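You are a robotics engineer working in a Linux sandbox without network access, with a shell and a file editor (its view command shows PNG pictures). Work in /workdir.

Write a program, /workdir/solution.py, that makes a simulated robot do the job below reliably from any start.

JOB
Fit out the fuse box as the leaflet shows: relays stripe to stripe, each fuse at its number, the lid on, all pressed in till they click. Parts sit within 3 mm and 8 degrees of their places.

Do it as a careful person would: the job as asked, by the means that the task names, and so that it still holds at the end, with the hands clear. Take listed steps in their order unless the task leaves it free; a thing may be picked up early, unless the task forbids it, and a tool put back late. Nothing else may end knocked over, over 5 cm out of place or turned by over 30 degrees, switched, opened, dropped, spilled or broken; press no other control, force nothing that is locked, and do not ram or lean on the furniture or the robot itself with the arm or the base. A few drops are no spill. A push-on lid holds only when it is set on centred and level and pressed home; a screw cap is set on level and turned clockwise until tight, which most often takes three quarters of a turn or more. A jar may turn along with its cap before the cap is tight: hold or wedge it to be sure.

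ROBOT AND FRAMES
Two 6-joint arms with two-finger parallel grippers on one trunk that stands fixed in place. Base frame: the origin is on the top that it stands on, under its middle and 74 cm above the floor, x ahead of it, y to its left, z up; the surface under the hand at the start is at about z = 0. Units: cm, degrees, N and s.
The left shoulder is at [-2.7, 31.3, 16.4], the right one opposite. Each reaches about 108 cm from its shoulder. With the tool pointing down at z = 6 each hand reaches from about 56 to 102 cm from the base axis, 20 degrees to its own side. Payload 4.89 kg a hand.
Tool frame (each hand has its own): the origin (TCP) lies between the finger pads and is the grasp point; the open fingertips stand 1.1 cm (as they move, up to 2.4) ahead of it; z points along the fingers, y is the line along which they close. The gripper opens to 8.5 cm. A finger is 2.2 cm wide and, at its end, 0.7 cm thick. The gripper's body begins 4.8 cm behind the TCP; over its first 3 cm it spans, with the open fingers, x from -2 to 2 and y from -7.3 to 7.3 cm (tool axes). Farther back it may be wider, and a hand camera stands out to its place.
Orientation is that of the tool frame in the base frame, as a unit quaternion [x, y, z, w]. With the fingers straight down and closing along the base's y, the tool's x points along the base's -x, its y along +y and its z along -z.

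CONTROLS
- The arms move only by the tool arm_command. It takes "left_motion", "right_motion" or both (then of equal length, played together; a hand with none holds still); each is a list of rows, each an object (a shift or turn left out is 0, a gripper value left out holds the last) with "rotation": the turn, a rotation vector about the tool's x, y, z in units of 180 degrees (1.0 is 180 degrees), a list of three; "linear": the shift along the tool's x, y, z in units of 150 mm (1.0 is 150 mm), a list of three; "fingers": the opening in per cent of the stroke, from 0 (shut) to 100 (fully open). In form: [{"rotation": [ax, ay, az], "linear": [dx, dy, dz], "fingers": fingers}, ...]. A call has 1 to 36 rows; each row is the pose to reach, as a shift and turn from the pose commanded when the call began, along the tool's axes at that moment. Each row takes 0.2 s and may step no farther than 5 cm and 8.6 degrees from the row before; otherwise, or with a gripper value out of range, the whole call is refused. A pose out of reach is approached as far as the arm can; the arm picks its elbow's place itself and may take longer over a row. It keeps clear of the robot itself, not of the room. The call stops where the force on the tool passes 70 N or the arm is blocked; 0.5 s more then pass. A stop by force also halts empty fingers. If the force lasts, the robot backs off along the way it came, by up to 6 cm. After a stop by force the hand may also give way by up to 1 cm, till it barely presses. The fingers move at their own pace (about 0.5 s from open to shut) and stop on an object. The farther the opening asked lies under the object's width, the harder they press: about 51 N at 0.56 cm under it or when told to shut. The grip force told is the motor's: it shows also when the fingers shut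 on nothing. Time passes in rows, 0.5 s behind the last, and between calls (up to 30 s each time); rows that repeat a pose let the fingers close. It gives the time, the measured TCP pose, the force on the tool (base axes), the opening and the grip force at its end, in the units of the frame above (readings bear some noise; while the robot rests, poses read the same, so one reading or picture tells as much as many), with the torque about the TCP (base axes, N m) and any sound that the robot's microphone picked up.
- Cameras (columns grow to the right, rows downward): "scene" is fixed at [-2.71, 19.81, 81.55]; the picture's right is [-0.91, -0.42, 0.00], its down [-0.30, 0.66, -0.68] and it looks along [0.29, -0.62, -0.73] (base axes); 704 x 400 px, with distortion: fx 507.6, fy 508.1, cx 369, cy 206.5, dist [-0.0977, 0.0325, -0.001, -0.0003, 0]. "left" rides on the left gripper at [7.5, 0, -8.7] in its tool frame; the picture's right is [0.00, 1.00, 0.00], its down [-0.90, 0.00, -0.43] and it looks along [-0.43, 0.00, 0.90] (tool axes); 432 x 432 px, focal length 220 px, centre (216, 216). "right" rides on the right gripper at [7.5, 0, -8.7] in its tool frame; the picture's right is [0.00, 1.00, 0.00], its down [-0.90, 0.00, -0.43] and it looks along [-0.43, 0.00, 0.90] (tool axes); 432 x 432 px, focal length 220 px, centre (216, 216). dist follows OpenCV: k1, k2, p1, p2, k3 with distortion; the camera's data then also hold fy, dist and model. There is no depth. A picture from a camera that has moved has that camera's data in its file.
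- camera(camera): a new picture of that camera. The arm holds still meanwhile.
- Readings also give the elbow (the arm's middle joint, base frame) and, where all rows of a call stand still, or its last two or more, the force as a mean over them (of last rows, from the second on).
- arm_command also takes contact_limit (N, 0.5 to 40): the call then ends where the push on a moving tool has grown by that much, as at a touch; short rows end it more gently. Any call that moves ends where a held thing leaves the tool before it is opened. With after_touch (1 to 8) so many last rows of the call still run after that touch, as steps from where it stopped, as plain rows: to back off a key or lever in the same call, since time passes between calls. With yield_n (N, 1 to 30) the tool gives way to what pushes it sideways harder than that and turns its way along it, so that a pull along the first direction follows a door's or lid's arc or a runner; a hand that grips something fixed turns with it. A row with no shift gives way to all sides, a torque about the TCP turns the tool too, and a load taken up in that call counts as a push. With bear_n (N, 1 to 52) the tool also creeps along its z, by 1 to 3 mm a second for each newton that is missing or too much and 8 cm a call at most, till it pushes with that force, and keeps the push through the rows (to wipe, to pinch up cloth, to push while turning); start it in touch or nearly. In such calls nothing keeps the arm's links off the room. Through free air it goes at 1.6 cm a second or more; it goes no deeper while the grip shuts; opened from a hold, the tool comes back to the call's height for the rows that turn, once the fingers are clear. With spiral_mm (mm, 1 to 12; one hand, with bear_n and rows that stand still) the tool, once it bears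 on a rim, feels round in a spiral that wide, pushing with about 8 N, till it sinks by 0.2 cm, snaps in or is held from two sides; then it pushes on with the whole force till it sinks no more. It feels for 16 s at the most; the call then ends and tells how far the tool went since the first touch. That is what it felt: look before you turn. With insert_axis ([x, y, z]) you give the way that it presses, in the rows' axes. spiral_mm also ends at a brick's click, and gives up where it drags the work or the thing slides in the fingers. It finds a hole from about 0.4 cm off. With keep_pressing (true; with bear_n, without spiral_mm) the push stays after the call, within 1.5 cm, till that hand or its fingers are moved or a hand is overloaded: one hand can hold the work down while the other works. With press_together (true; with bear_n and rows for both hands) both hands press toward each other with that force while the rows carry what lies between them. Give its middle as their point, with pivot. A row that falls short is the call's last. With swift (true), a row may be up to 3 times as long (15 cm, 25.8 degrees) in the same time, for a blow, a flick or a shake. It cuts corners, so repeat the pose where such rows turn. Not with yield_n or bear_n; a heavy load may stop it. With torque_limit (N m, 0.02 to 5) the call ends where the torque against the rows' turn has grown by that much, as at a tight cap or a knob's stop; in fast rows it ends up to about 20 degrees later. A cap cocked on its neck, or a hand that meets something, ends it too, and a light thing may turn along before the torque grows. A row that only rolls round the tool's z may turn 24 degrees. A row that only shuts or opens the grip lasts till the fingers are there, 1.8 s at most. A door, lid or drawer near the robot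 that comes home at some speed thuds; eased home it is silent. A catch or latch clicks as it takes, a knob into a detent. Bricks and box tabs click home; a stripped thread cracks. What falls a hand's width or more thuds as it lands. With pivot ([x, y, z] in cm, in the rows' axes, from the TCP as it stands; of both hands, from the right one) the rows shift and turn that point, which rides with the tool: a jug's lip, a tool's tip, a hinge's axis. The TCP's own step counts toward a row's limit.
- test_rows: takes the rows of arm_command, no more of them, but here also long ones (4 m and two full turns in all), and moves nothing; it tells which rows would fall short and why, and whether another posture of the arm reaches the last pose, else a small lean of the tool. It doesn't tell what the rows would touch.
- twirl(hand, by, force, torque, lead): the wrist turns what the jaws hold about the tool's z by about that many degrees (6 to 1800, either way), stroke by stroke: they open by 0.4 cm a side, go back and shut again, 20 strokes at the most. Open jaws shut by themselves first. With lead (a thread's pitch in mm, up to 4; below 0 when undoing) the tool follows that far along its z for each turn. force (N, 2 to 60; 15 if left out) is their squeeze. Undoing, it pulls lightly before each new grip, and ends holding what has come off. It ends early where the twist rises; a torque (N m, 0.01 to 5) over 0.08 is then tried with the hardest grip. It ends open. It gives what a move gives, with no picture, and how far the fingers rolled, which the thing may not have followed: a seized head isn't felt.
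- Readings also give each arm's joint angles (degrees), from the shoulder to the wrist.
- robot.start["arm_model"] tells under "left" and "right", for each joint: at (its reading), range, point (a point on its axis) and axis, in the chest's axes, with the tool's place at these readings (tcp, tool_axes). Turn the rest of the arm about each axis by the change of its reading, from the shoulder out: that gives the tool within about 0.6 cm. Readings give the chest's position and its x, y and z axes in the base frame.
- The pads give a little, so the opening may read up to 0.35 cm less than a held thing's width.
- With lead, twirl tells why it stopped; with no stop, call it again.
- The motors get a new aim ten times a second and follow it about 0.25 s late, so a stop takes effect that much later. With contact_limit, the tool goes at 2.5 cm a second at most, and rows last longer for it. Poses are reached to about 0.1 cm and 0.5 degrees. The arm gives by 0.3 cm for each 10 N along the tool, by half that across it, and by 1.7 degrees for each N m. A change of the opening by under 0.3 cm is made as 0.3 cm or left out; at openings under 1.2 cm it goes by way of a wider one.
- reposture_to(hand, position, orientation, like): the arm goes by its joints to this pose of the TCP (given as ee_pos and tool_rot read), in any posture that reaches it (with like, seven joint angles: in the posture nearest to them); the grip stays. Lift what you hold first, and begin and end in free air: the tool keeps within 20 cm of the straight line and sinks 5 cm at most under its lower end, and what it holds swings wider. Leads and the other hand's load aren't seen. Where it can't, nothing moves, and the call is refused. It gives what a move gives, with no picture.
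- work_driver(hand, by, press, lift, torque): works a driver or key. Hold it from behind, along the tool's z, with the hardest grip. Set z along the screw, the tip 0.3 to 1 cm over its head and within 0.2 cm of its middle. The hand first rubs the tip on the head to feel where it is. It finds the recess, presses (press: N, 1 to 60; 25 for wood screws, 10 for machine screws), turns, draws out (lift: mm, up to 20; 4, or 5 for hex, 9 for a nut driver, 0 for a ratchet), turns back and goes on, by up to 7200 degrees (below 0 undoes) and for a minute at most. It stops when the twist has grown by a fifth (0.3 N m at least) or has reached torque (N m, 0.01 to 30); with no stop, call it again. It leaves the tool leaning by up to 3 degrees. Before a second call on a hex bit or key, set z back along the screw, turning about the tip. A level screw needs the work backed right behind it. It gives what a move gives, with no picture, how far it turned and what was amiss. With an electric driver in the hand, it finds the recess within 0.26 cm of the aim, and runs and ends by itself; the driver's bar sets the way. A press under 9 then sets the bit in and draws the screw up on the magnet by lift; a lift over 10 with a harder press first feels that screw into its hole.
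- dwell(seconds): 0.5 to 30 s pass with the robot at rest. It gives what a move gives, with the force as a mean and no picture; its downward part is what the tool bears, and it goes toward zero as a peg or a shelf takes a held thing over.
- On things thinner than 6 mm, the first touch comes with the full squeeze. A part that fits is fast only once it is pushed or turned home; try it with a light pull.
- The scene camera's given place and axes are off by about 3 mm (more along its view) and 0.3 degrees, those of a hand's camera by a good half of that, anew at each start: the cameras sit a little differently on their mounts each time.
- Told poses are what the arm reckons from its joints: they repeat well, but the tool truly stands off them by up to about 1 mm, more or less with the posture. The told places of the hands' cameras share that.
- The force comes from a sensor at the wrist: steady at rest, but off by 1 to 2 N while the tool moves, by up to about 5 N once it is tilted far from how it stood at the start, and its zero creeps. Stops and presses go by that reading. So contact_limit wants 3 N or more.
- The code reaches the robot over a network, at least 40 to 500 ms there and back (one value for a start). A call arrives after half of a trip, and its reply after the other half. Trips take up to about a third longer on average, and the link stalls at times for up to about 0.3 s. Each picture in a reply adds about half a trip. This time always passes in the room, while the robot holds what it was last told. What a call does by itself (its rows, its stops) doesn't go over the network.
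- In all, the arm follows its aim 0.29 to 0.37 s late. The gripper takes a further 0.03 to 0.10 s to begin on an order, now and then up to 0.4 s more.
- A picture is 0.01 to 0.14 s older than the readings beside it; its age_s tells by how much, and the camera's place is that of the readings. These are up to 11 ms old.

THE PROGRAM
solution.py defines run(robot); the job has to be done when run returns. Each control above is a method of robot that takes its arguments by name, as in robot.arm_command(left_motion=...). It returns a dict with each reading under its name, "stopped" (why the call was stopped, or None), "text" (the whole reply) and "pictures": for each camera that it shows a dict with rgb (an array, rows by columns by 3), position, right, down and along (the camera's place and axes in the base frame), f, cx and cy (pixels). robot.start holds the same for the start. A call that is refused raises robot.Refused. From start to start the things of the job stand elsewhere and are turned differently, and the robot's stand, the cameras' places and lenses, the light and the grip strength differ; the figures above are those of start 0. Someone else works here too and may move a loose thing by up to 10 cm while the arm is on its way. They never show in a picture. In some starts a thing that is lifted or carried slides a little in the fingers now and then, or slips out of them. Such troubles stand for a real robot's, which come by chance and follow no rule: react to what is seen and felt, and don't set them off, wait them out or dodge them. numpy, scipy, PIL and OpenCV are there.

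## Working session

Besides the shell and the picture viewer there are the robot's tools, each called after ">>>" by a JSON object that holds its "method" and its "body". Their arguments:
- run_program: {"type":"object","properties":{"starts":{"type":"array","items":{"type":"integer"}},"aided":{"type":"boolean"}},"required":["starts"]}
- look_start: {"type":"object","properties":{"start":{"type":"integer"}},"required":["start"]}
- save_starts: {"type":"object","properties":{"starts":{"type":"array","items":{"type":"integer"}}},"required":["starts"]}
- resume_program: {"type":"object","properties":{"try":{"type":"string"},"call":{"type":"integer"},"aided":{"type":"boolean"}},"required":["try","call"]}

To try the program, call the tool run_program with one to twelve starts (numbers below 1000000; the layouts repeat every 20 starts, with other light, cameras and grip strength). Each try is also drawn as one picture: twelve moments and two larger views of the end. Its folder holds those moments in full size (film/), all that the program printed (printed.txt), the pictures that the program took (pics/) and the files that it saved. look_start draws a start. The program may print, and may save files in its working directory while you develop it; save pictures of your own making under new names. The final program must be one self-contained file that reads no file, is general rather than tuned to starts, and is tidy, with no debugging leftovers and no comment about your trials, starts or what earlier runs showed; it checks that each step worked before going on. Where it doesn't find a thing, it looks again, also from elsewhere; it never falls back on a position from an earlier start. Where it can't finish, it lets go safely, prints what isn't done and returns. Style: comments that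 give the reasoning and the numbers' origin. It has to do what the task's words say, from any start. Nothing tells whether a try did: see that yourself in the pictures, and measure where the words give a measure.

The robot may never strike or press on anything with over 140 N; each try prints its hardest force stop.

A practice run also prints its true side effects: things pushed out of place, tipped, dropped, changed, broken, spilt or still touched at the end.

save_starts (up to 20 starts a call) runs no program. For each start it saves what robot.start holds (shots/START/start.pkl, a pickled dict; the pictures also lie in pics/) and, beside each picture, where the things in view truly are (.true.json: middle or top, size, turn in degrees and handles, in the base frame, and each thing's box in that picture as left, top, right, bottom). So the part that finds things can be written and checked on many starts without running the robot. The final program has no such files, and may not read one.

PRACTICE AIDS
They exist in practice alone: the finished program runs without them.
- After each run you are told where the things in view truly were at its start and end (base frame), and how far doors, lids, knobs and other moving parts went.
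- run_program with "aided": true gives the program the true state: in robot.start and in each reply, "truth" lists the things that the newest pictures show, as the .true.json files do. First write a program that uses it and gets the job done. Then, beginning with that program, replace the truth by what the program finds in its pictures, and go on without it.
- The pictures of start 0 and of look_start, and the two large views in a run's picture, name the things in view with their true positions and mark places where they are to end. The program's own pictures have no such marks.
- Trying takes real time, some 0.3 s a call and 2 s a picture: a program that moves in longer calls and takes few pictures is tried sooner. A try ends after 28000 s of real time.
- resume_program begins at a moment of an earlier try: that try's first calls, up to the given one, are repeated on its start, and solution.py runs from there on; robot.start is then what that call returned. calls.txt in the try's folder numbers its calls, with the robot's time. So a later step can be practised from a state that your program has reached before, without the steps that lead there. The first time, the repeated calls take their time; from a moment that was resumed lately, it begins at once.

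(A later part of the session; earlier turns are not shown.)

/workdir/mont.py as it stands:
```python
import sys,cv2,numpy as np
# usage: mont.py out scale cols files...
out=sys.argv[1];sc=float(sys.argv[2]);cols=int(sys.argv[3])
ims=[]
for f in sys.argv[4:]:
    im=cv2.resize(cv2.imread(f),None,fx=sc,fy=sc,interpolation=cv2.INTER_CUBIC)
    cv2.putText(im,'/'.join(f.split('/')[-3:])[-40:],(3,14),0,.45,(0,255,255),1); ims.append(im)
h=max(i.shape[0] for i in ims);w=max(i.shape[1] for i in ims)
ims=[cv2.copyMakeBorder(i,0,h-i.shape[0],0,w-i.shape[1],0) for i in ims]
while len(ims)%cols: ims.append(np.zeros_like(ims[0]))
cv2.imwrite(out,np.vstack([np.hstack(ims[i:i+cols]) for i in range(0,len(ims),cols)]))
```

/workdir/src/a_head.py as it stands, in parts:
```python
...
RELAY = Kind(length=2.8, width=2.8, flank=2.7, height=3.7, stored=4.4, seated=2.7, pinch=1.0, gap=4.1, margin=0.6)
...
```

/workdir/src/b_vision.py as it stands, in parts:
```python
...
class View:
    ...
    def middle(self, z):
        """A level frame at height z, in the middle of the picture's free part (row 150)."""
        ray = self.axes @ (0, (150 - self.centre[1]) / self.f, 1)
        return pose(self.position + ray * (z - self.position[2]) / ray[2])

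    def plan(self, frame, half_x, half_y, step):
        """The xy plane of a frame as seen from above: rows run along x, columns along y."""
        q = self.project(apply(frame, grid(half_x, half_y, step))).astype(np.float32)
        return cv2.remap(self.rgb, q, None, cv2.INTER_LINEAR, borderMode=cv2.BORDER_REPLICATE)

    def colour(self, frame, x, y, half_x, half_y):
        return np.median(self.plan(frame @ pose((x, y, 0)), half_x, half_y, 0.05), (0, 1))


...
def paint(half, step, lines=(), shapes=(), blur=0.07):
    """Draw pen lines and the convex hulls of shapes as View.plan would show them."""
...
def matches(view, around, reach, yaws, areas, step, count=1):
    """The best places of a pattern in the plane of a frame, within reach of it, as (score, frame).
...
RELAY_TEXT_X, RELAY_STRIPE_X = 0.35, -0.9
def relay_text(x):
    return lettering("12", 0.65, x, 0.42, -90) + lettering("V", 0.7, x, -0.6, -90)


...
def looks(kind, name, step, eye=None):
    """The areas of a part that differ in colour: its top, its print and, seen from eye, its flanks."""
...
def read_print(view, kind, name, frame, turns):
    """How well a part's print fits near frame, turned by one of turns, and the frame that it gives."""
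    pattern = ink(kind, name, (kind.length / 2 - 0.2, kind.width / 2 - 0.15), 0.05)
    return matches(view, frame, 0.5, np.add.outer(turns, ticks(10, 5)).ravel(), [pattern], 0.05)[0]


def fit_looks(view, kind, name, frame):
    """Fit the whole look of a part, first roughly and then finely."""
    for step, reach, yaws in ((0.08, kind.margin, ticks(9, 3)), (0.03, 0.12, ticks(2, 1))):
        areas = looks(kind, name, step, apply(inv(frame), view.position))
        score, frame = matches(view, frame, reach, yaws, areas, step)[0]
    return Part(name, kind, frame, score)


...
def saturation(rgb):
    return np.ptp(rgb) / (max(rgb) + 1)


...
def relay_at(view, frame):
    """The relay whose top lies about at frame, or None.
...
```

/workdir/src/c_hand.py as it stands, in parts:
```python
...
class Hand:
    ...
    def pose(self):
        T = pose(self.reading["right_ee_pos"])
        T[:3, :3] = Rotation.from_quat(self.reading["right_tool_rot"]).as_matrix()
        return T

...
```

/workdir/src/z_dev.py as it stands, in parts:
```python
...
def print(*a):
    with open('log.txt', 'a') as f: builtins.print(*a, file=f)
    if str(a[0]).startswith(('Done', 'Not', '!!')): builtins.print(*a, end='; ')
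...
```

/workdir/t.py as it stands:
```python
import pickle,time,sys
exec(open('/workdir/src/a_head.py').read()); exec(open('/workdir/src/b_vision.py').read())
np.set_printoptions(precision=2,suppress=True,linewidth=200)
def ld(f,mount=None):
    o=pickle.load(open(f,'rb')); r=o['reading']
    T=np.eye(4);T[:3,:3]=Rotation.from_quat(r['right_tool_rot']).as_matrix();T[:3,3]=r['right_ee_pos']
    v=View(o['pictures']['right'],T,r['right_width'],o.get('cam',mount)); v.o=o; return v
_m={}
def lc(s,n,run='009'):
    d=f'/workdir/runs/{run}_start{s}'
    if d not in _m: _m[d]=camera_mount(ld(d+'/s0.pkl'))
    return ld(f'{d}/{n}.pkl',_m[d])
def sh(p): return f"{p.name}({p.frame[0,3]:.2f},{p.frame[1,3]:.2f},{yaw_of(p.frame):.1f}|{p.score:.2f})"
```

>>> {"method": "run_program", "body": {"starts": [25,27,31]}}

```text
start 25: the program ran to its end; ended at 47 s after 39 calls; force stops 0; side effects: none; picture: runs/020_start25/film.png
truly, at the start (base frame, cm): orange fuse middle [16.9, -27.3, 2.3], turned -90.0 degrees; yellow fuse middle [16.9, -17.7, 2.3], turned -90.0 degrees; blue fuse middle [23.1, -22.5, 2.3], turned -90.0 degrees; green fuse middle [16.9, -22.5, 2.3], turned -90.0 degrees; brown fuse middle [23.1, -27.3, 2.3], turned -90.0 degrees; red fuse middle [23.1, -17.7, 2.3], turned -90.0 degrees; grey relay middle [14.5, -74.5, 2.6], turned -90.0 degrees; black relay middle [14.5, -68.5, 2.6], turned -90.0 degrees; fuse box lid middle [25.5, -71.5, 3.3], turned -95.0 degrees; leaflet middle [50.1, -45.0, 13.3], turned -90.0 degrees; ball mast middle [26.5, 3.0, 5.3], turned -90.0 degrees; brass finial middle [27.5, 10.0, 2.1], turned -90.0 degrees; vane arrow middle [35.0, 19.5, 2.5], turned -90.0 degrees; vane bearing middle [18.5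, 3.0, 0.5], turned -90.0 degrees; compass cover middle [20.0, 10.0, 0.6], turned -90.0 degrees; east arm middle [27.9, 24.2, 4.3], turned -90.0 degrees
truly, at the end (base frame, cm): orange fuse middle [16.9, -27.3, 2.3], turned -90.0 degrees; yellow fuse middle [16.9, -17.7, 2.3], turned -90.0 degrees; blue fuse middle [23.1, -22.5, 2.3], turned -90.0 degrees; green fuse middle [16.9, -22.5, 2.3], turned -90.0 degrees; brown fuse middle [23.1, -27.3, 2.3], turned -90.0 degrees; red fuse middle [23.1, -17.7, 2.3], turned -90.0 degrees; black relay middle [14.5, -62.5, 2.6], turned -90.0 degrees; grey relay middle [14.5, -74.5, 2.6], turned -90.0 degrees; black relay middle [14.5, -68.5, 2.6], turned -90.0 degrees; fuse box lid middle [25.5, -71.5, 3.3], turned -95.0 degrees; ball mast middle [26.5, 3.0, 5.3], turned -90.0 degrees; brass finial middle [27.5, 10.0, 2.1], turned -90.0 degrees; vane arrow middle [35.0, 19.5, 2.5], turned -90.0 degrees; vane bearing middle [18.5, 3.0, 0.5], turned -90.0 degrees; compass cover middle [20.0, 10.0, 0.6], turned -90.0 degrees; east arm middle [27.9, 24.2, 4.3], turned -90.0 degrees

start 27: the program ran to its end; ended at 41 s after 39 calls; force stops 0; side effects: none; picture: runs/020_start27/film.png
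truly, at the start (base frame, cm): orange fuse middle [16.9, -27.3, 2.3], turned -90.0 degrees; yellow fuse middle [16.9, -17.7, 2.3], turned -90.0 degrees; blue fuse middle [23.1, -22.5, 2.3], turned -90.0 degrees; green fuse middle [16.9, -22.5, 2.3], turned -90.0 degrees; brown fuse middle [23.1, -27.3, 2.3], turned -90.0 degrees; red fuse middle [23.1, -17.7, 2.3], turned -90.0 degrees; black relay middle [14.5, -62.5, 2.6], turned -90.0 degrees; grey relay middle [14.5, -74.5, 2.6], turned -90.0 degrees; black relay middle [14.5, -68.5, 2.6], turned -90.0 degrees; fuse box lid middle [27.1, -71.3, 3.3], turned -75.0 degrees; ball mast middle [26.5, 3.0, 5.3], turned -90.0 degrees; brass finial middle [27.5, 10.0, 2.1], turned -90.0 degrees; vane bearing middle [18.5, 3.0, 0.5], turned -90.0 degrees; vane arrow middle [35.0, 19.5, 2.5], turned -90.0 degrees; compass cover middle [20.0, 10.0, 0.6], turned -90.0 degrees; east arm middle [27.9, 24.2, 4.3], turned -90.0 degrees
truly, at the end (base frame, cm): orange fuse middle [16.9, -27.3, 2.3], turned -90.0 degrees; yellow fuse middle [16.9, -17.7, 2.3], turned -90.0 degrees; blue fuse middle [23.1, -22.5, 2.3], turned -90.0 degrees; green fuse middle [16.9, -22.5, 2.3], turned -90.0 degrees; brown fuse middle [23.1, -27.3, 2.3], turned -90.0 degrees; red fuse middle [23.1, -17.7, 2.3], turned -90.0 degrees; black relay middle [14.5, -62.5, 2.6], turned -90.0 degrees; grey relay middle [14.5, -74.5, 2.6], turned -90.0 degrees; black relay middle [14.5, -68.5, 2.6], turned -90.0 degrees; fuse box lid middle [27.1, -71.3, 3.3], turned -75.0 degrees; ball mast middle [26.5, 3.0, 5.3], turned -90.0 degrees; brass finial middle [27.5, 10.0, 2.1], turned -90.0 degrees; vane bearing middle [18.5, 3.0, 0.5], turned -90.0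 degrees; vane arrow middle [35.0, 19.5, 2.5], turned -90.0 degrees; compass cover middle [20.0, 10.0, 0.6], turned -90.0 degrees; east arm middle [27.9, 24.2, 4.3], turned -90.0 degrees

start 31: the program ran to its end; ended at 41 s after 39 calls; force stops 0; side effects: none; picture: runs/020_start31/film.png
truly, at the start (base frame, cm): orange fuse middle [16.9, -27.3, 2.3], turned -90.0 degrees; yellow fuse middle [16.9, -17.7, 2.3], turned -90.0 degrees; blue fuse middle [23.1, -22.5, 2.3], turned -90.0 degrees; green fuse middle [16.9, -22.5, 2.3], turned -90.0 degrees; brown fuse middle [23.1, -27.3, 2.3], turned -90.0 degrees; red fuse middle [23.1, -17.7, 2.3], turned -90.0 degrees; black relay middle [14.5, -62.5, 2.6], turned -90.0 degrees; grey relay middle [14.5, -74.5, 2.6], turned -90.0 degrees; black relay middle [14.5, -68.5, 2.6], turned -90.0 degrees; fuse box lid middle [29.0, -72.0, 3.3], turned -65.0 degrees; ball mast middle [26.5, 3.0, 5.3], turned -90.0 degrees; brass finial middle [27.5, 10.0, 2.1], turned -90.0 degrees; vane arrow middle [35.0, 19.5, 2.5], turned -90.0 degrees; vane bearing middle [18.5, 3.0, 0.5], turned -90.0 degrees; compass cover middle [20.0, 10.0, 0.6], turned -90.0 degrees; east arm middle [27.9, 24.2, 4.3], turned -90.0 degrees
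truly, at the end (base frame, cm): orange fuse middle [16.9, -27.3, 2.3], turned -90.0 degrees; yellow fuse middle [16.9, -17.7, 2.3], turned -90.0 degrees; blue fuse middle [23.1, -22.5, 2.3], turned -90.0 degrees; green fuse middle [16.9, -22.5, 2.3], turned -90.0 degrees; brown fuse middle [23.1, -27.3, 2.3], turned -90.0 degrees; red fuse middle [23.1, -17.7, 2.3], turned -90.0 degrees; black relay middle [14.5, -62.5, 2.6], turned -90.0 degrees; grey relay middle [14.5, -74.5, 2.6], turned -90.0 degrees; black relay middle [14.5, -68.5, 2.6], turned -90.0 degrees; fuse box lid middle [29.0, -72.0, 3.3], turned -65.0 degrees; ball mast middle [26.5, 3.0, 5.3], turned -90.0 degrees; brass finial middle [27.5, 10.0, 2.1], turned -90.0 degrees; vane arrow middle [35.0, 19.5, 2.5], turned -90.0 degrees; vane bearing middle [18.5, 3.0, 0.5], turned -90.0 degrees; compass cover middle [20.0, 10.0, 0.6], turned -90.0 degrees; east arm middle [27.9, 24.2, 4.3], turned -90.0 degrees
```

```bash
cd /workdir && grep -h "##" runs/020_start{25,27,31}/log.txt; python3 mont.py /tmp/a.png 0.75 6 runs/020_start31/v0[2-9].png runs/020_start31/v1*.png runs/020_start27/v0[2-9].png runs/020_start27/v1*.png
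```

```text
## 1 box 96.1 0.001
## 2 look0 107.6 0.002
## 3 look1 106.3 0.001
## 4 look2 98.9 0.0
## 5 close12 121.0 0.0
## 6 close8 125.7 0.004
## 7 close4.5 135.6 0.005
## 8 close2 130.3 0.0
## 9 lean-10 120.6 0.0
## 10 lean25 127.7 0.0
## 11 lean40 136.0 0.001
## 12 yaw-90 118.5 0.0
## 13 yaw-45 132.1 0.006
## 14 yaw45 128.9 0.0
## 1 box 127.0 0.001
## 2 look0 126.9 0.003
## 3 look1 123.6 0.002
## 4 look2 117.3 0.001
## 5 close12 145.4 0.006
## 6 close8 143.7 0.006
## 7 close4.5 155.2 0.015
## 8 close2 152.8 0.01
## 9 lean-10 144.1 0.014
## 10 lean25 134.5 0.0
## 11 lean40 147.6 0.001
## 12 yaw-90 140.1 0.019
## 13 yaw-45 148.3 0.007
## 14 yaw45 153.6 0.009
## 1 box 122.6 0.009
## 2 look0 124.6 0.005
## 3 look1 124.2 0.005
## 4 look2 131.0 0.009
## 5 close12 156.8 0.017
## 6 close8 145.3 0.01
## 7 close4.5 150.3 0.009
## 8 close2 153.0 0.009
## 9 lean-10 152.6 0.041
## 10 lean25 159.0 0.018
## 11 lean40 162.5 0.005
## 12 yaw-90 146.1 0.01
## 13 yaw-45 149.1 0.009
## 14 yaw45 159.2 0.017
```

View /tmp/a.png

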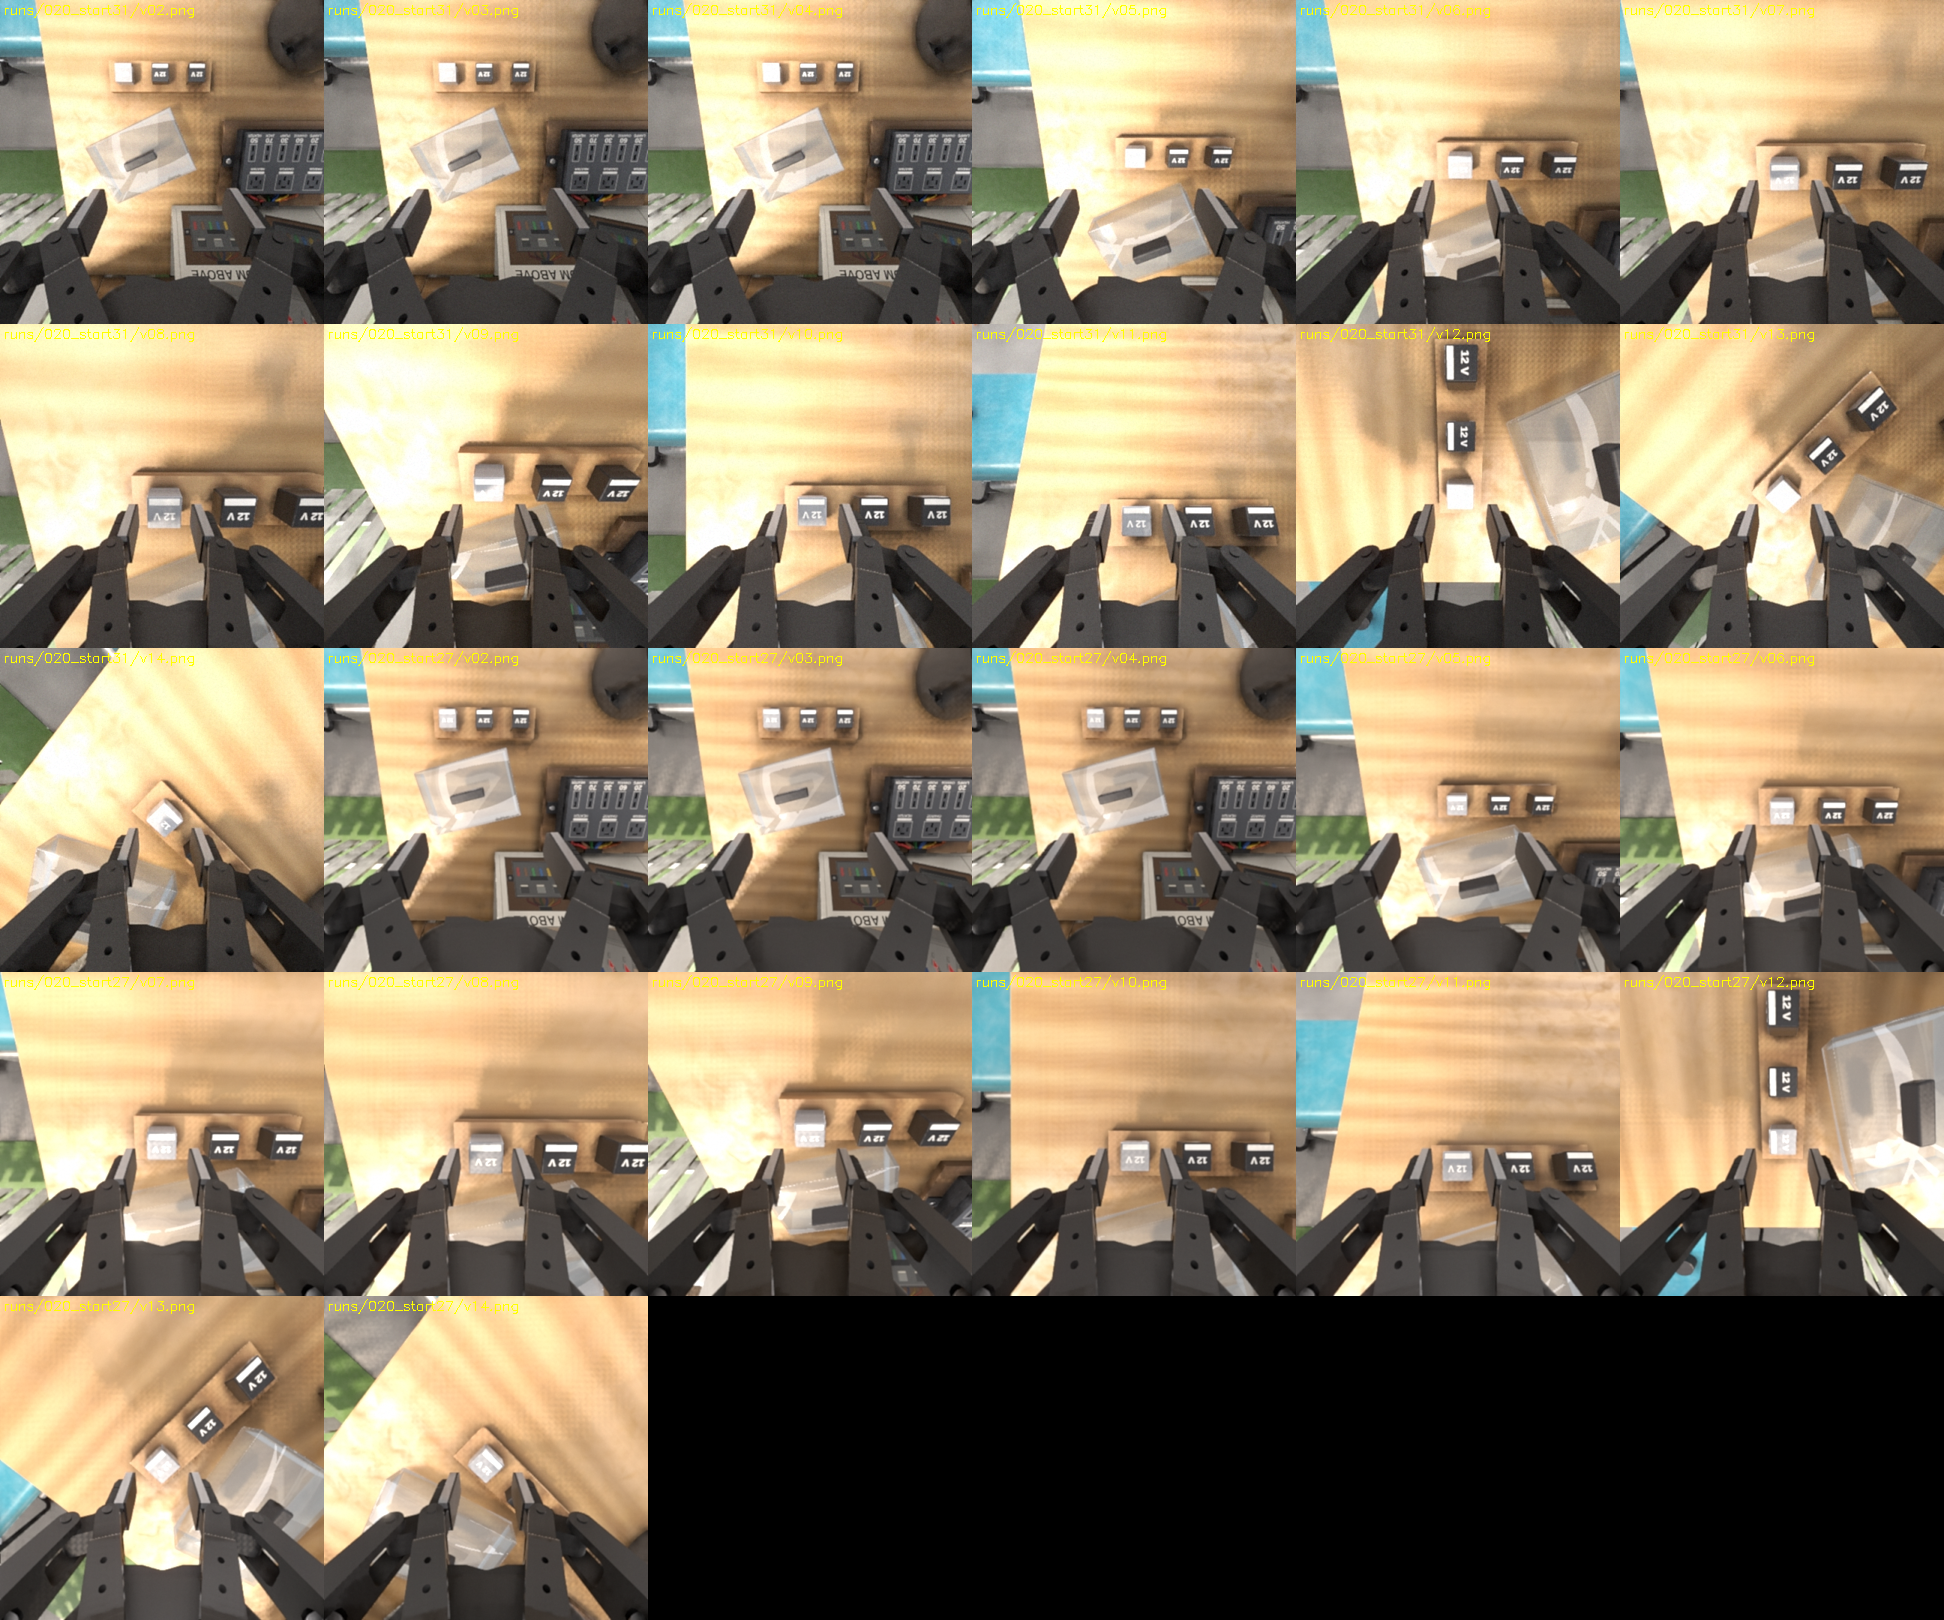

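```bash
cd /workdir
nproc; cat > e_rel.py <<'EOF'
from t import *
import glob, multiprocessing as mp
cv2.setNumThreads(1)
REL=[(14.5,-62.5),(14.5,-68.5),(14.5,-74.5)]
def job(f):
    v=ld(f); out=[]
    if v.tool[2,3]<16: return out
    step=RELAY.margin/3.2
    rough=matches(v,v.middle(4.4),22,np.arange(0,360,15),looks(RELAY,"00",step),step,count=12)
    for rank,(s,fr) in enumerate(rough):
        d=[np.hypot(fr[0,3]-x,fr[1,3]-y) for x,y in REL]; k=int(np.argmin(d)) if min(d)<0.8 else -1
        p=fit_looks(v,RELAY,'relay',fr)
        top=v.plan(p.frame,1.0,1.0,0.1)
        strict=relay_at(v,fr) if s>0.35 else None
        out.append((f[5:],k,rank,s,p.score,np.median(top.min(2)),np.percentile(top.min(2),10),saturation(np.median(top,(0,1))),p.frame[0,3],p.frame[1,3],strict and sh(strict)))
    return out
fs=sorted(glob.glob('runs/01[278]_start*/v0[134].pkl')+glob.glob('runs/020_start*/v0[1-5].pkl')+[f for s in (25,27,31) for f in glob.glob(f'runs/018_start{s}/v*.pkl')])
fs=sorted(set(fs))
with mp.Pool(4) as P: R=sum(P.map(job,fs),[])
pickle.dump(R,open('/tmp/R.pkl','wb'))
print('GREY')
for r in R:
    if r[1]==2: print(r[0],r[2],*[f'{x:.2f}' for x in r[3:10]],r[10])
print('FALSE bright')
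for r in R:
    if r[1]<0 and (r[5]>170 and r[7]<0.2 and r[4]>0.4 or r[10]): print(r[0],r[2],*[f'{x:.2f}' for x in r[3:10]],r[10])
EOF
time python3 e_rel.py
```

```text
2
GREY
012_start17/v04.pkl 0 0.82 0.87 203.88 191.59 0.07 14.61 -74.54 grey relay(14.62,-74.54,-0.0|0.87)
012_start18/v04.pkl 0 0.85 0.93 217.44 207.61 0.05 14.45 -74.36 grey relay(14.45,-74.36,-1.0|0.93)
012_start19/v04.pkl 0 0.84 0.91 214.78 207.82 0.05 14.61 -74.42 grey relay(14.61,-74.42,-0.0|0.91)
012_start20/v04.pkl 0 0.83 0.89 210.53 199.42 0.10 14.47 -74.57 grey relay(14.47,-74.58,-1.0|0.89)
012_start21/v04.pkl 0 0.80 0.85 199.95 190.33 0.10 14.54 -74.42 grey relay(14.55,-74.42,-0.0|0.85)
012_start22/v04.pkl 0 0.81 0.89 213.11 204.84 0.14 14.58 -74.41 grey relay(14.58,-74.42,-1.0|0.89)
017_start19/v04.pkl 0 0.84 0.89 217.17 210.79 0.04 14.60 -74.37 grey relay(14.58,-74.37,-0.0|0.89)
017_start22/v04.pkl 0 0.84 0.91 188.40 181.01 0.15 14.57 -74.47 grey relay(14.58,-74.47,-1.0|0.91)
018_start23/v04.pkl 0 0.76 0.89 209.20 203.21 0.05 14.48 -74.45 grey relay(14.47,-74.44,-0.0|0.89)
018_start24/v04.pkl 0 0.78 0.90 229.76 224.32 0.01 14.62 -74.47 grey relay(14.61,-74.48,1.0|0.90)
018_start25/v04.pkl 0 0.62 0.76 239.67 233.54 0.03 14.56 -74.49 None
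018_start25/v09.pkl 1 0.59 0.74 241.92 236.55 0.03 14.55 -74.48 None
018_start25/v11.pkl 4 0.53 0.88 238.89 235.31 0.04 14.64 -74.41 None
018_start25/v12.pkl 0 0.74 0.77 238.45 230.51 0.03 14.53 -74.58 grey relay(14.53,-74.58,-1.0|0.77)
018_start25/v15.pkl 0 0.61 0.66 252.24 248.73 0.01 14.51 -74.56 None
018_start25/v16.pkl 1 0.62 0.75 228.97 224.13 0.04 14.57 -74.47 None
018_start25/v20.pkl 5 0.48 0.85 246.93 243.10 0.03 14.66 -74.41 None
018_start25/v21.pkl 0 0.70 0.77 235.45 228.50 0.03 14.55 -74.57 grey relay(14.53,-74.58,-1.0|0.77)
018_start25/v24.pkl 0 0.62 0.67 241.15 236.49 0.03 14.53 -74.54 None
018_start25/v25.pkl 3 0.58 0.72 245.84 240.97 0.03 14.57 -74.50 None
018_start25/v29.pkl 4 0.51 0.85 232.47 228.79 0.04 14.64 -74.43 None
018_start25/v30.pkl 0 0.73 0.78 243.55 235.73 0.03 14.53 -74.62 None
018_start26/v04.pkl 0 0.85 0.89 223.13 212.67 0.04 14.41 -74.47 grey relay(14.42,-74.47,-1.0|0.89)
018_start27/v04.pkl 0 0.75 0.81 254.56 253.89 0.00 14.61 -74.54 None
018_start27/v09.pkl 1 0.68 0.76 254.50 253.14 0.00 14.64 -74.48 None
018_start27/v11.pkl 2 0.48 0.82 254.76 254.26 0.00 14.67 -74.41 None
018_start27/v12.pkl 0 0.81 0.88 254.46 249.83 0.00 14.59 -74.59 None
018_start28/v04.pkl 0 0.81 0.91 221.21 215.18 0.10 14.48 -74.41 grey relay(14.46,-74.41,-1.0|0.91)
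018_start29/v04.pkl 0 0.82 0.90 192.18 186.32 0.09 14.58 -74.43 grey relay(14.59,-74.43,-0.0|0.90)
018_start30/v04.pkl 0 0.76 0.89 237.18 229.62 0.04 14.56 -74.43 grey relay(14.56,-74.42,-0.0|0.89)
018_start31/v04.pkl 7 0.43 0.53 254.04 252.77 0.00 14.68 -74.45 None
018_start31/v09.pkl 6 0.42 0.60 253.55 240.39 0.00 14.37 -75.13 None
018_start31/v13.pkl 2 0.50 0.62 254.02 252.63 0.00 14.62 -74.47 None
018_start31/v18.pkl 0 0.69 0.74 253.98 252.69 0.00 14.55 -74.58 None
018_start32/v04.pkl 0 0.80 0.88 240.07 235.26 0.04 14.51 -74.47 grey relay(14.49,-74.47,1.0|0.88)
018_start33/v04.pkl 0 0.83 0.88 219.83 215.47 0.02 14.49 -74.43 grey relay(14.49,-74.42,-0.0|0.88)
018_start34/v04.pkl 0 0.82 0.88 196.50 187.68 0.12 14.61 -74.43 grey relay(14.61,-74.43,-1.0|0.88)
020_start25/v02.pkl 1 0.64 0.76 230.95 222.39 0.03 14.53 -74.49 grey relay(14.53,-74.48,-0.0|0.75)
020_start25/v03.pkl 1 0.64 0.76 228.00 218.98 0.03 14.54 -74.49 grey relay(14.54,-74.50,-0.0|0.76)
020_start25/v04.pkl 1 0.64 0.76 213.13 204.96 0.04 14.54 -74.49 grey relay(14.54,-74.48,-0.0|0.76)
020_start25/v05.pkl 0 0.65 0.71 221.37 215.79 0.03 14.51 -74.58 grey relay(14.51,-74.58,-0.0|0.71)
020_start27/v02.pkl 0 0.77 0.82 236.54 226.47 0.03 14.66 -74.50 grey relay(14.66,-74.50,-0.0|0.82)
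020_start27/v03.pkl 0 0.78 0.83 230.34 219.92 0.03 14.64 -74.50 grey relay(14.65,-74.50,-0.0|0.83)
020_start27/v04.pkl 0 0.79 0.84 217.85 208.04 0.04 14.64 -74.50 grey relay(14.62,-74.50,-0.0|0.84)
020_start27/v05.pkl 0 0.81 0.85 228.42 215.89 0.04 14.50 -74.55 grey relay(14.50,-74.56,-0.0|0.85)
020_start31/v02.pkl 1 0.62 0.76 252.37 246.72 0.01 14.63 -74.52 None
020_start31/v03.pkl 1 0.62 0.76 251.33 245.77 0.01 14.64 -74.52 None
020_start31/v04.pkl 1 0.59 0.74 254.27 253.06 0.00 14.64 -74.51 None
020_start31/v05.pkl 2 0.58 0.66 254.20 252.51 0.00 14.54 -74.51 None
FALSE bright
012_start17/v01.pkl 0 0.62 0.70 222.07 220.17 0.01 34.76 -62.66 None
012_start17/v03.pkl 11 0.36 0.56 186.05 168.30 0.04 39.46 -26.02 None
012_start17/v04.pkl 3 0.46 0.67 198.32 178.56 0.04 35.27 -76.83 None
012_start18/v03.pkl 7 0.39 0.59 200.78 171.31 0.06 39.60 -24.60 None
012_start19/v01.pkl 0 0.51 0.51 226.46 191.61 0.02 33.45 -60.28 None
012_start19/v01.pkl 5 0.42 0.64 177.35 155.21 0.04 41.64 -36.08 None
012_start19/v03.pkl 7 0.37 0.58 228.13 195.08 0.03 39.81 -26.02 None
012_start19/v04.pkl 11 0.39 0.47 223.97 221.70 0.01 32.58 -67.46 None
012_start20/v01.pkl 0 0.57 0.61 207.14 185.10 0.07 34.63 -64.33 None
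012_start21/v01.pkl 5 0.46 0.69 172.32 156.43 0.06 41.34 -36.20 None
012_start21/v01.pkl 7 0.42 0.50 215.40 181.62 0.10 23.08 -64.33 None
012_start21/v03.pkl 8 0.38 0.52 199.73 173.64 0.06 39.34 -26.11 None
012_start21/v04.pkl 9 0.41 0.48 215.29 176.72 0.05 22.73 -64.93 None
012_start22/v01.pkl 2 0.46 0.63 196.41 191.50 0.09 35.43 -60.24 None
012_start22/v03.pkl 10 0.36 0.54 170.80 159.67 0.06 39.28 -26.01 None
012_start22/v04.pkl 11 0.37 0.40 229.36 195.53 0.09 27.62 -73.96 None
017_start19/v01.pkl 0 0.51 0.51 226.46 191.61 0.02 33.45 -60.28 None
017_start19/v01.pkl 5 0.42 0.64 177.35 155.21 0.04 41.64 -36.08 None
017_start19/v04.pkl 11 0.39 0.47 224.01 222.74 0.01 32.60 -67.37 None
017_start22/v01.pkl 2 0.47 0.63 195.99 190.70 0.09 35.51 -60.27 None
018_start23/v01.pkl 5 0.44 0.51 228.57 197.30 0.06 21.89 -65.19 None
018_start23/v01.pkl 7 0.41 0.61 182.90 163.46 0.04 41.42 -35.58 None
018_start23/v03.pkl 4 0.42 0.53 190.05 166.07 0.04 39.45 -26.14 None
018_start23/v04.pkl 6 0.44 0.51 217.84 181.66 0.03 21.29 -65.89 None
018_start23/v04.pkl 10 0.41 0.42 227.10 207.35 0.03 32.84 -76.38 None
018_start23/v04.pkl 11 0.40 0.60 220.75 217.92 0.04 30.03 -62.64 None
018_start24/v01.pkl 2 0.44 0.48 227.62 221.87 0.04 21.90 -63.42 None
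018_start24/v03.pkl 7 0.37 0.53 195.83 180.14 0.09 39.54 -26.07 None
018_start24/v04.pkl 8 0.43 0.53 235.95 189.37 0.06 21.49 -64.06 None
018_start25/v01.pkl 6 0.44 0.45 202.00 187.92 0.08 28.95 -66.90 None
018_start25/v04.pkl 11 0.39 0.46 211.57 200.07 0.16 38.41 -75.68 None
018_start25/v07.pkl 0 0.77 0.82 94.53 36.76 0.06 34.12 -39.04 black relay(34.14,-39.04,-0.0|0.82)
018_start25/v07.pkl 9 0.43 0.44 201.74 184.90 0.07 28.88 -66.91 None
018_start25/v09.pkl 11 0.41 0.51 224.45 200.12 0.05 27.81 -74.74 None
018_start25/v10.pkl 0 0.75 0.76 101.50 32.57 0.05 34.49 -40.40 black relay(34.48,-40.40,-0.0|0.76)
018_start25/v12.pkl 3 0.47 0.50 196.58 193.66 0.06 29.21 -72.68 None
018_start25/v12.pkl 10 0.38 0.41 214.15 201.81 0.15 19.29 -86.02 None
018_start25/v16.pkl 6 0.49 0.50 219.93 182.50 0.04 27.81 -74.46 None
018_start25/v16.pkl 9 0.46 0.49 190.92 187.12 0.06 29.82 -68.39 None
018_start25/v17.pkl 0 0.79 0.82 89.30 33.80 0.07 34.15 -39.04 black relay(34.14,-39.03,-0.0|0.82)
018_start25/v17.pkl 6 0.45 0.46 193.19 180.53 0.08 28.96 -66.95 None
018_start25/v19.pkl 0 0.72 0.79 85.10 32.69 0.06 34.51 -40.46 black relay(34.51,-40.47,-0.0|0.79)
018_start25/v21.pkl 3 0.46 0.49 195.11 191.02 0.06 29.15 -72.70 None
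018_start25/v21.pkl 9 0.39 0.40 213.88 201.46 0.14 19.24 -86.04 None
018_start25/v25.pkl 11 0.41 0.52 227.63 202.36 0.05 27.72 -74.73 None
018_start25/v26.pkl 0 0.80 0.83 95.02 39.94 0.07 34.10 -39.03 black relay(34.09,-39.04,-0.0|0.83)
018_start25/v26.pkl 7 0.44 0.45 214.50 197.91 0.07 28.85 -66.78 None
018_start25/v28.pkl 0 0.76 0.81 84.60 30.31 0.04 34.52 -40.43 black relay(34.52,-40.43,-0.0|0.81)
018_start25/v30.pkl 3 0.47 0.49 201.95 199.19 0.06 29.22 -72.75 None
018_start25/v30.pkl 8 0.41 0.43 219.99 207.68 0.13 19.27 -86.06 None
018_start25/v32.pkl 0 0.49 0.70 101.39 56.45 0.06 33.21 -41.03 black relay(33.22,-41.06,0.0|0.72)
018_start25/v33.pkl 1 0.59 0.62 104.79 49.20 0.05 33.19 -39.25 black relay(33.19,-39.26,1.0|0.62)
018_start25/v34.pkl 4 0.50 0.56 230.22 221.74 0.09 40.58 -85.54 None
018_start25/v34.pkl 8 0.46 0.56 215.13 209.30 0.07 30.06 -76.38 None
018_start25/v35.pkl 2 0.46 0.51 236.92 222.05 0.07 40.68 -84.48 None
018_start25/v35.pkl 4 0.41 0.59 202.92 197.04 0.08 30.22 -75.74 None
018_start26/v01.pkl 1 0.52 0.62 223.31 221.87 0.01 34.53 -61.40 None
018_start26/v01.pkl 3 0.43 0.68 171.56 152.46 0.06 41.29 -36.17 None
018_start26/v01.pkl 7 0.40 0.46 177.30 170.60 0.06 26.56 -61.61 None
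018_start26/v03.pkl 11 0.35 0.55 190.00 169.01 0.05 39.42 -25.97 None
018_start27/v01.pkl 7 0.45 0.52 170.29 115.60 0.05 25.66 -51.72 None
018_start27/v01.pkl 8 0.45 0.49 233.09 187.63 0.05 21.28 -65.18 None
018_start27/v01.pkl 10 0.40 0.62 175.91 159.31 0.12 41.48 -35.81 None
018_start27/v03.pkl 5 0.44 0.49 173.26 109.80 0.04 30.72 -39.48 None
018_start27/v03.pkl 7 0.42 0.52 192.77 172.60 0.12 39.53 -26.15 None
018_start27/v04.pkl 3 0.52 0.62 181.58 119.69 0.04 25.63 -51.93 None
018_start27/v04.pkl 6 0.48 0.59 242.01 238.74 0.05 29.68 -63.47 None
018_start27/v04.pkl 9 0.44 0.51 240.72 190.87 0.05 20.84 -65.89 None
018_start27/v07.pkl 0 0.79 0.81 149.72 77.39 0.05 34.09 -39.00 black relay(34.09,-39.03,1.0|0.81)
018_start27/v07.pkl 6 0.48 0.56 170.34 120.44 0.04 25.70 -51.72 None
018_start27/v07.pkl 9 0.45 0.48 237.71 196.82 0.06 21.28 -65.19 None
018_start27/v07.pkl 10 0.42 0.65 179.26 163.89 0.12 41.51 -35.89 None
018_start27/v08.pkl 7 0.42 0.50 197.02 174.71 0.12 39.56 -26.07 None
018_start27/v08.pkl 8 0.41 0.50 173.70 110.91 0.04 30.72 -44.82 None
018_start27/v09.pkl 4 0.51 0.60 176.15 117.81 0.05 25.65 -51.87 None
018_start27/v09.pkl 5 0.47 0.59 241.14 238.54 0.05 29.64 -63.44 None
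018_start27/v09.pkl 9 0.43 0.51 240.34 190.88 0.05 20.85 -65.86 None
018_start27/v10.pkl 0 0.73 0.74 160.04 71.62 0.04 34.40 -40.38 black relay(34.40,-40.37,-0.0|0.74)
018_start27/v10.pkl 4 0.45 0.48 193.92 157.04 0.11 40.03 -41.01 None
018_start27/v10.pkl 5 0.44 0.47 170.15 115.31 0.03 30.76 -44.88 None
018_start27/v10.pkl 7 0.42 0.45 184.96 123.01 0.03 30.74 -50.20 None
018_start27/v10.pkl 8 0.39 0.48 181.18 134.07 0.04 25.68 -51.57 None
018_start27/v10.pkl 9 0.38 0.44 203.47 177.16 0.12 39.66 -27.17 None
018_start27/v11.pkl 3 0.48 0.58 172.80 119.26 0.03 25.68 -51.82 None
018_start27/v11.pkl 4 0.45 0.49 252.49 212.85 0.01 29.80 -63.20 None
018_start27/v12.pkl 4 0.45 0.48 221.22 207.48 0.13 25.57 -81.98 None
018_start27/v12.pkl 8 0.42 0.45 228.02 220.66 0.10 29.41 -80.81 None
018_start27/v12.pkl 9 0.37 0.53 186.39 183.51 0.14 22.44 -67.59 None
018_start27/v14.pkl 4 0.46 0.58 170.57 125.56 0.04 25.54 -37.95 None
018_start27/v15.pkl 3 0.51 0.59 182.95 130.78 0.05 25.72 -51.70 None
018_start27/v15.pkl 6 0.49 0.51 181.93 112.49 0.04 30.83 -50.38 None
018_start27/v15.pkl 7 0.46 0.58 244.43 231.14 0.04 22.76 -64.87 None
018_start27/v16.pkl 0 0.50 0.50 216.36 204.33 0.11 43.18 -49.16 None
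018_start27/v16.pkl 7 0.43 0.45 198.67 148.35 0.10 48.96 -53.43 None
018_start27/v17.pkl 4 0.39 0.52 202.76 186.45 0.12 47.07 -63.62 None
018_start27/v17.pkl 8 0.35 0.52 223.82 213.66 0.12 40.10 -84.90 None
018_start28/v01.pkl 0 0.58 0.69 217.57 214.81 0.05 34.39 -62.53 None
018_start28/v03.pkl 8 0.37 0.50 205.58 187.72 0.01 39.76 -26.67 None
018_start29/v03.pkl 8 0.37 0.41 189.21 179.44 0.03 40.36 -25.25 None
018_start30/v03.pkl 4 0.41 0.53 214.25 175.90 0.06 39.49 -25.60 None
018_start30/v04.pkl 5 0.47 0.58 172.39 111.88 0.04 25.58 -51.74 None
018_start30/v04.pkl 10 0.39 0.46 251.16 249.29 0.01 29.37 -64.98 None
018_start31/v03.pkl 2 0.42 0.57 177.77 121.25 0.00 25.66 -38.11 None
018_start31/v03.pkl 5 0.39 0.46 190.17 122.51 0.01 30.81 -44.86 None
018_start31/v03.pkl 8 0.38 0.58 208.57 181.51 0.10 39.47 -25.98 None
018_start31/v04.pkl 6 0.47 0.54 247.54 244.28 0.03 30.35 -63.78 None
018_start31/v04.pkl 10 0.40 0.44 219.72 216.66 0.14 13.39 -82.73 None
018_start31/v04.pkl 11 0.39 0.54 175.16 155.29 0.10 30.39 -73.52 None
018_start31/v07.pkl 0 0.80 0.79 160.38 78.59 0.02 34.12 -39.01 black relay(34.12,-39.01,-0.0|0.79)
018_start31/v07.pkl 5 0.45 0.52 179.38 116.85 0.01 25.73 -51.71 None
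018_start31/v07.pkl 11 0.42 0.46 187.71 111.81 0.01 30.86 -50.31 None
018_start31/v08.pkl 11 0.37 0.56 187.64 167.10 0.10 39.50 -26.07 None
018_start31/v09.pkl 5 0.43 0.55 253.75 252.09 0.00 30.31 -63.76 None
018_start31/v09.pkl 7 0.42 0.45 228.13 223.78 0.10 13.40 -82.52 None
018_start31/v12.pkl 8 0.31 0.51 231.29 211.29 0.09 26.70 -71.68 None
018_start31/v12.pkl 10 0.30 0.41 185.01 180.45 0.12 23.59 -67.85 None
018_start31/v13.pkl 3 0.47 0.54 227.34 224.77 0.06 30.30 -63.76 None
018_start31/v14.pkl 0 0.79 0.81 154.49 69.61 0.03 34.13 -39.03 black relay(34.13,-39.03,-0.0|0.81)
018_start31/v14.pkl 7 0.44 0.48 175.99 107.59 0.01 30.84 -50.40 None
018_start31/v15.pkl 5 0.40 0.49 171.65 111.22 0.01 30.79 -44.85 None
018_start31/v15.pkl 7 0.38 0.57 190.22 163.03 0.10 39.50 -26.06 None
018_start31/v16.pkl 0 0.72 0.79 145.71 68.52 0.03 34.49 -40.43 black relay(34.48,-40.43,-0.0|0.79)
018_start31/v16.pkl 2 0.46 0.48 177.05 153.82 0.09 40.19 -40.60 None
018_start31/v17.pkl 9 0.40 0.53 201.43 162.87 0.16 40.99 -65.10 None
018_start31/v17.pkl 10 0.38 0.55 175.27 141.24 0.10 30.53 -74.71 None
018_start31/v18.pkl 8 0.38 0.46 203.42 199.86 0.20 12.90 -83.85 None
018_start31/v18.pkl 10 0.35 0.43 247.42 245.20 0.03 32.57 -75.94 None
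018_start31/v20.pkl 1 0.46 0.50 195.75 168.77 0.04 49.76 -37.11 None
018_start31/v20.pkl 4 0.41 0.64 162.68 105.09 0.02 33.35 -40.97 black relay(33.38,-41.04,-5.0|0.69)
018_start31/v21.pkl 2 0.54 0.59 174.02 110.27 0.02 31.45 -39.36 None
018_start31/v21.pkl 3 0.50 0.55 157.29 94.50 0.02 33.28 -39.22 black relay(33.28,-39.22,-0.0|0.55)
018_start31/v21.pkl 7 0.46 0.55 176.52 122.34 0.00 25.81 -51.73 None
018_start31/v21.pkl 11 0.44 0.46 223.62 206.12 0.08 43.02 -49.70 None
018_start31/v22.pkl 1 0.50 0.51 210.54 189.84 0.08 43.16 -49.14 None
018_start31/v22.pkl 7 0.42 0.44 243.25 235.19 0.04 17.95 -80.05 None
018_start31/v22.pkl 8 0.42 0.45 194.54 144.69 0.09 49.03 -53.31 None
018_start31/v22.pkl 9 0.42 0.45 233.02 223.03 0.08 38.52 -80.77 None
018_start31/v23.pkl 1 0.45 0.48 225.46 208.60 0.11 38.23 -80.24 None
018_start31/v23.pkl 6 0.37 0.52 202.17 187.61 0.11 47.21 -63.48 None
018_start31/v23.pkl 9 0.33 0.43 204.87 200.30 0.19 32.49 -83.76 None
018_start31/v23.pkl 11 0.33 0.46 253.20 237.48 0.00 36.09 -75.62 None
018_start32/v01.pkl 3 0.44 0.67 195.42 173.17 0.04 41.39 -36.31 None
018_start32/v01.pkl 9 0.39 0.41 236.79 212.97 0.01 31.65 -64.43 None
018_start32/v03.pkl 3 0.42 0.51 217.77 189.17 0.04 39.55 -26.18 None
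018_start33/v01.pkl 0 0.63 0.71 221.65 220.48 0.03 33.72 -61.73 None
018_start33/v03.pkl 4 0.41 0.52 199.82 179.65 0.09 39.54 -26.17 None
018_start33/v03.pkl 7 0.38 0.42 177.42 113.14 0.01 30.74 -39.43 None
018_start33/v04.pkl 8 0.42 0.54 200.21 174.30 0.03 26.35 -60.27 None
018_start34/v01.pkl 0 0.53 0.56 221.29 184.88 0.01 33.26 -66.97 None
018_start34/v04.pkl 11 0.40 0.46 188.29 185.59 0.10 32.57 -64.10 None
020_start25/v01.pkl 4 0.43 0.44 202.14 187.41 0.08 28.93 -66.89 None
020_start25/v03.pkl 11 0.39 0.48 205.52 181.23 0.06 27.76 -74.75 None
020_start25/v05.pkl 9 0.36 0.42 194.63 175.85 0.18 13.59 -80.92 None
020_start27/v01.pkl 3 0.49 0.56 173.28 116.00 0.05 25.68 -51.70 None
020_start27/v01.pkl 7 0.44 0.48 232.51 187.68 0.05 21.27 -65.18 None
020_start27/v01.pkl 9 0.44 0.62 174.77 158.51 0.12 41.54 -35.76 None
020_start27/v02.pkl 6 0.48 0.59 206.88 204.04 0.07 29.70 -63.47 None
020_start27/v02.pkl 8 0.43 0.49 206.26 161.40 0.09 20.82 -65.82 None
020_start27/v02.pkl 10 0.41 0.45 234.37 228.80 0.08 31.97 -72.60 None
020_start27/v03.pkl 6 0.48 0.58 200.99 198.23 0.07 29.71 -63.46 None
020_start27/v03.pkl 8 0.43 0.49 200.52 156.96 0.09 20.82 -65.81 None
020_start27/v03.pkl 10 0.42 0.47 228.24 223.03 0.10 31.93 -72.62 None
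020_start27/v04.pkl 6 0.48 0.58 190.97 188.02 0.07 29.71 -63.46 None
020_start27/v04.pkl 8 0.43 0.49 190.19 147.69 0.09 20.82 -65.81 None
020_start27/v04.pkl 9 0.42 0.47 216.51 210.77 0.11 31.89 -72.58 None
020_start31/v02.pkl 4 0.49 0.54 195.09 192.36 0.06 30.32 -63.81 None
020_start31/v03.pkl 4 0.48 0.54 194.19 191.81 0.06 30.33 -63.80 None
020_start31/v04.pkl 5 0.48 0.54 205.81 203.39 0.07 30.33 -63.79 None
020_start31/v05.pkl 3 0.48 0.55 251.38 223.29 0.01 26.47 -78.64 None
020_start31/v05.pkl 9 0.37 0.46 184.03 176.68 0.16 22.62 -70.55 None
real	4m18.613s
user	8m18.093s
sys	0m8.945s
```

```bash
cd /workdir && cat > e2.py <<'EOF'
from t import *
def ana(v,fr):
    l0,f=read_print(v,RELAY,"relay",fr,(0,90,180,270))
    r=fit_looks(v,RELAY,'relay',f)
    text=paint((0.6,1.15),0.05,relay_text(0))
    l,_=matches(v,r.frame@pose((RELAY_TEXT_X,0,0)),0.15,[0],[text],0.05)[0]
    b,s=(v.colour(r.frame,x,0,0.15,1.0).mean() for x in (1.0,RELAY_STRIPE_X))
    return f'print {l0:.2f} {sh(r)} text {l:.2f} body {b:.0f} stripe {s:.0f}'
ims=[]
for s in (25,27,31):
    row=[]
    for n,tag in zip(range(5,12),'h12 h8 h4.5 h2 lean-10 lean25 lean40'.split()):
        v=ld(f'runs/020_start{s}/v{n:02d}.pkl'); fr=pose((14.5,-74.5,4.4))
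        print(s,tag,ana(v,fr))
        row.append(v.plan(fr,2.5,2.5,0.02)[...,::-1])
    ims.append(np.hstack(row))
cv2.imwrite('/tmp/a.png',np.vstack(ims))
EOF
python3 e2.py
```

```text
25 h12 print 0.68 relay(14.50,-74.58,-0.0|0.71) text 0.57 body 220 stripe 245
25 h8 print 0.57 relay(14.48,-74.58,-0.0|0.70) text 0.53 body 232 stripe 252
25 h4.5 print 0.50 relay(14.45,-74.55,179.0|0.43) text 0.34 body 210 stripe 234
25 h2 print 0.31 relay(13.89,-74.38,174.0|0.34) text 0.32 body 111 stripe 154
25 lean-10 print 0.49 relay(14.54,-74.53,-2.0|0.52) text 0.26 body 211 stripe 194
25 lean25 print 0.38 relay(14.27,-74.45,-1.0|0.22) text 0.37 body 166 stripe 188
25 lean40 print 0.86 relay(14.40,-74.45,-0.0|0.27) text 0.71 body 126 stripe 195
27 h12 print 0.77 relay(14.50,-74.55,-0.0|0.85) text 0.67 body 221 stripe 255
27 h8 print 0.70 relay(14.53,-74.53,-0.0|0.84) text 0.64 body 228 stripe 255
27 h4.5 print 0.54 relay(14.56,-74.55,-0.0|0.80) text 0.55 body 237 stripe 255
27 h2 print 0.66 relay(14.47,-74.47,-1.0|0.68) text 0.69 body 201 stripe 254
27 lean-10 print 0.59 relay(14.47,-74.55,-0.0|0.77) text 0.59 body 233 stripe 255
27 lean25 print 0.84 relay(14.50,-74.50,1.0|0.80) text 0.79 body 190 stripe 248
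27 lean40 print 0.80 relay(14.48,-74.50,-0.0|0.77) text 0.75 body 194 stripe 247
31 h12 print 0.47 relay(14.56,-74.50,-0.0|0.66) text 0.02 body 254 stripe 255
31 h8 print 0.51 relay(14.52,-74.55,-1.0|0.71) text 0.20 body 249 stripe 254
31 h4.5 print 0.48 relay(14.46,-74.43,176.0|0.47) text 0.24 body 249 stripe 242
31 h2 print 0.46 relay(14.40,-74.42,-2.0|0.42) text 0.36 body 206 stripe 231
31 lean-10 print 0.40 relay(14.50,-74.45,-4.0|0.61) text 0.09 body 252 stripe 254
31 lean25 print 0.76 relay(14.40,-74.45,-0.0|0.38) text 0.66 body 195 stripe 251
31 lean40 print 0.93 relay(14.37,-74.40,-1.0|0.42) text 0.80 body 166 stripe 251[ WARN:0@3.657] global loadsave.cpp:1063 imwrite_ Unsupported depth image for selected encoder is fallbacked to CV_8U.
```

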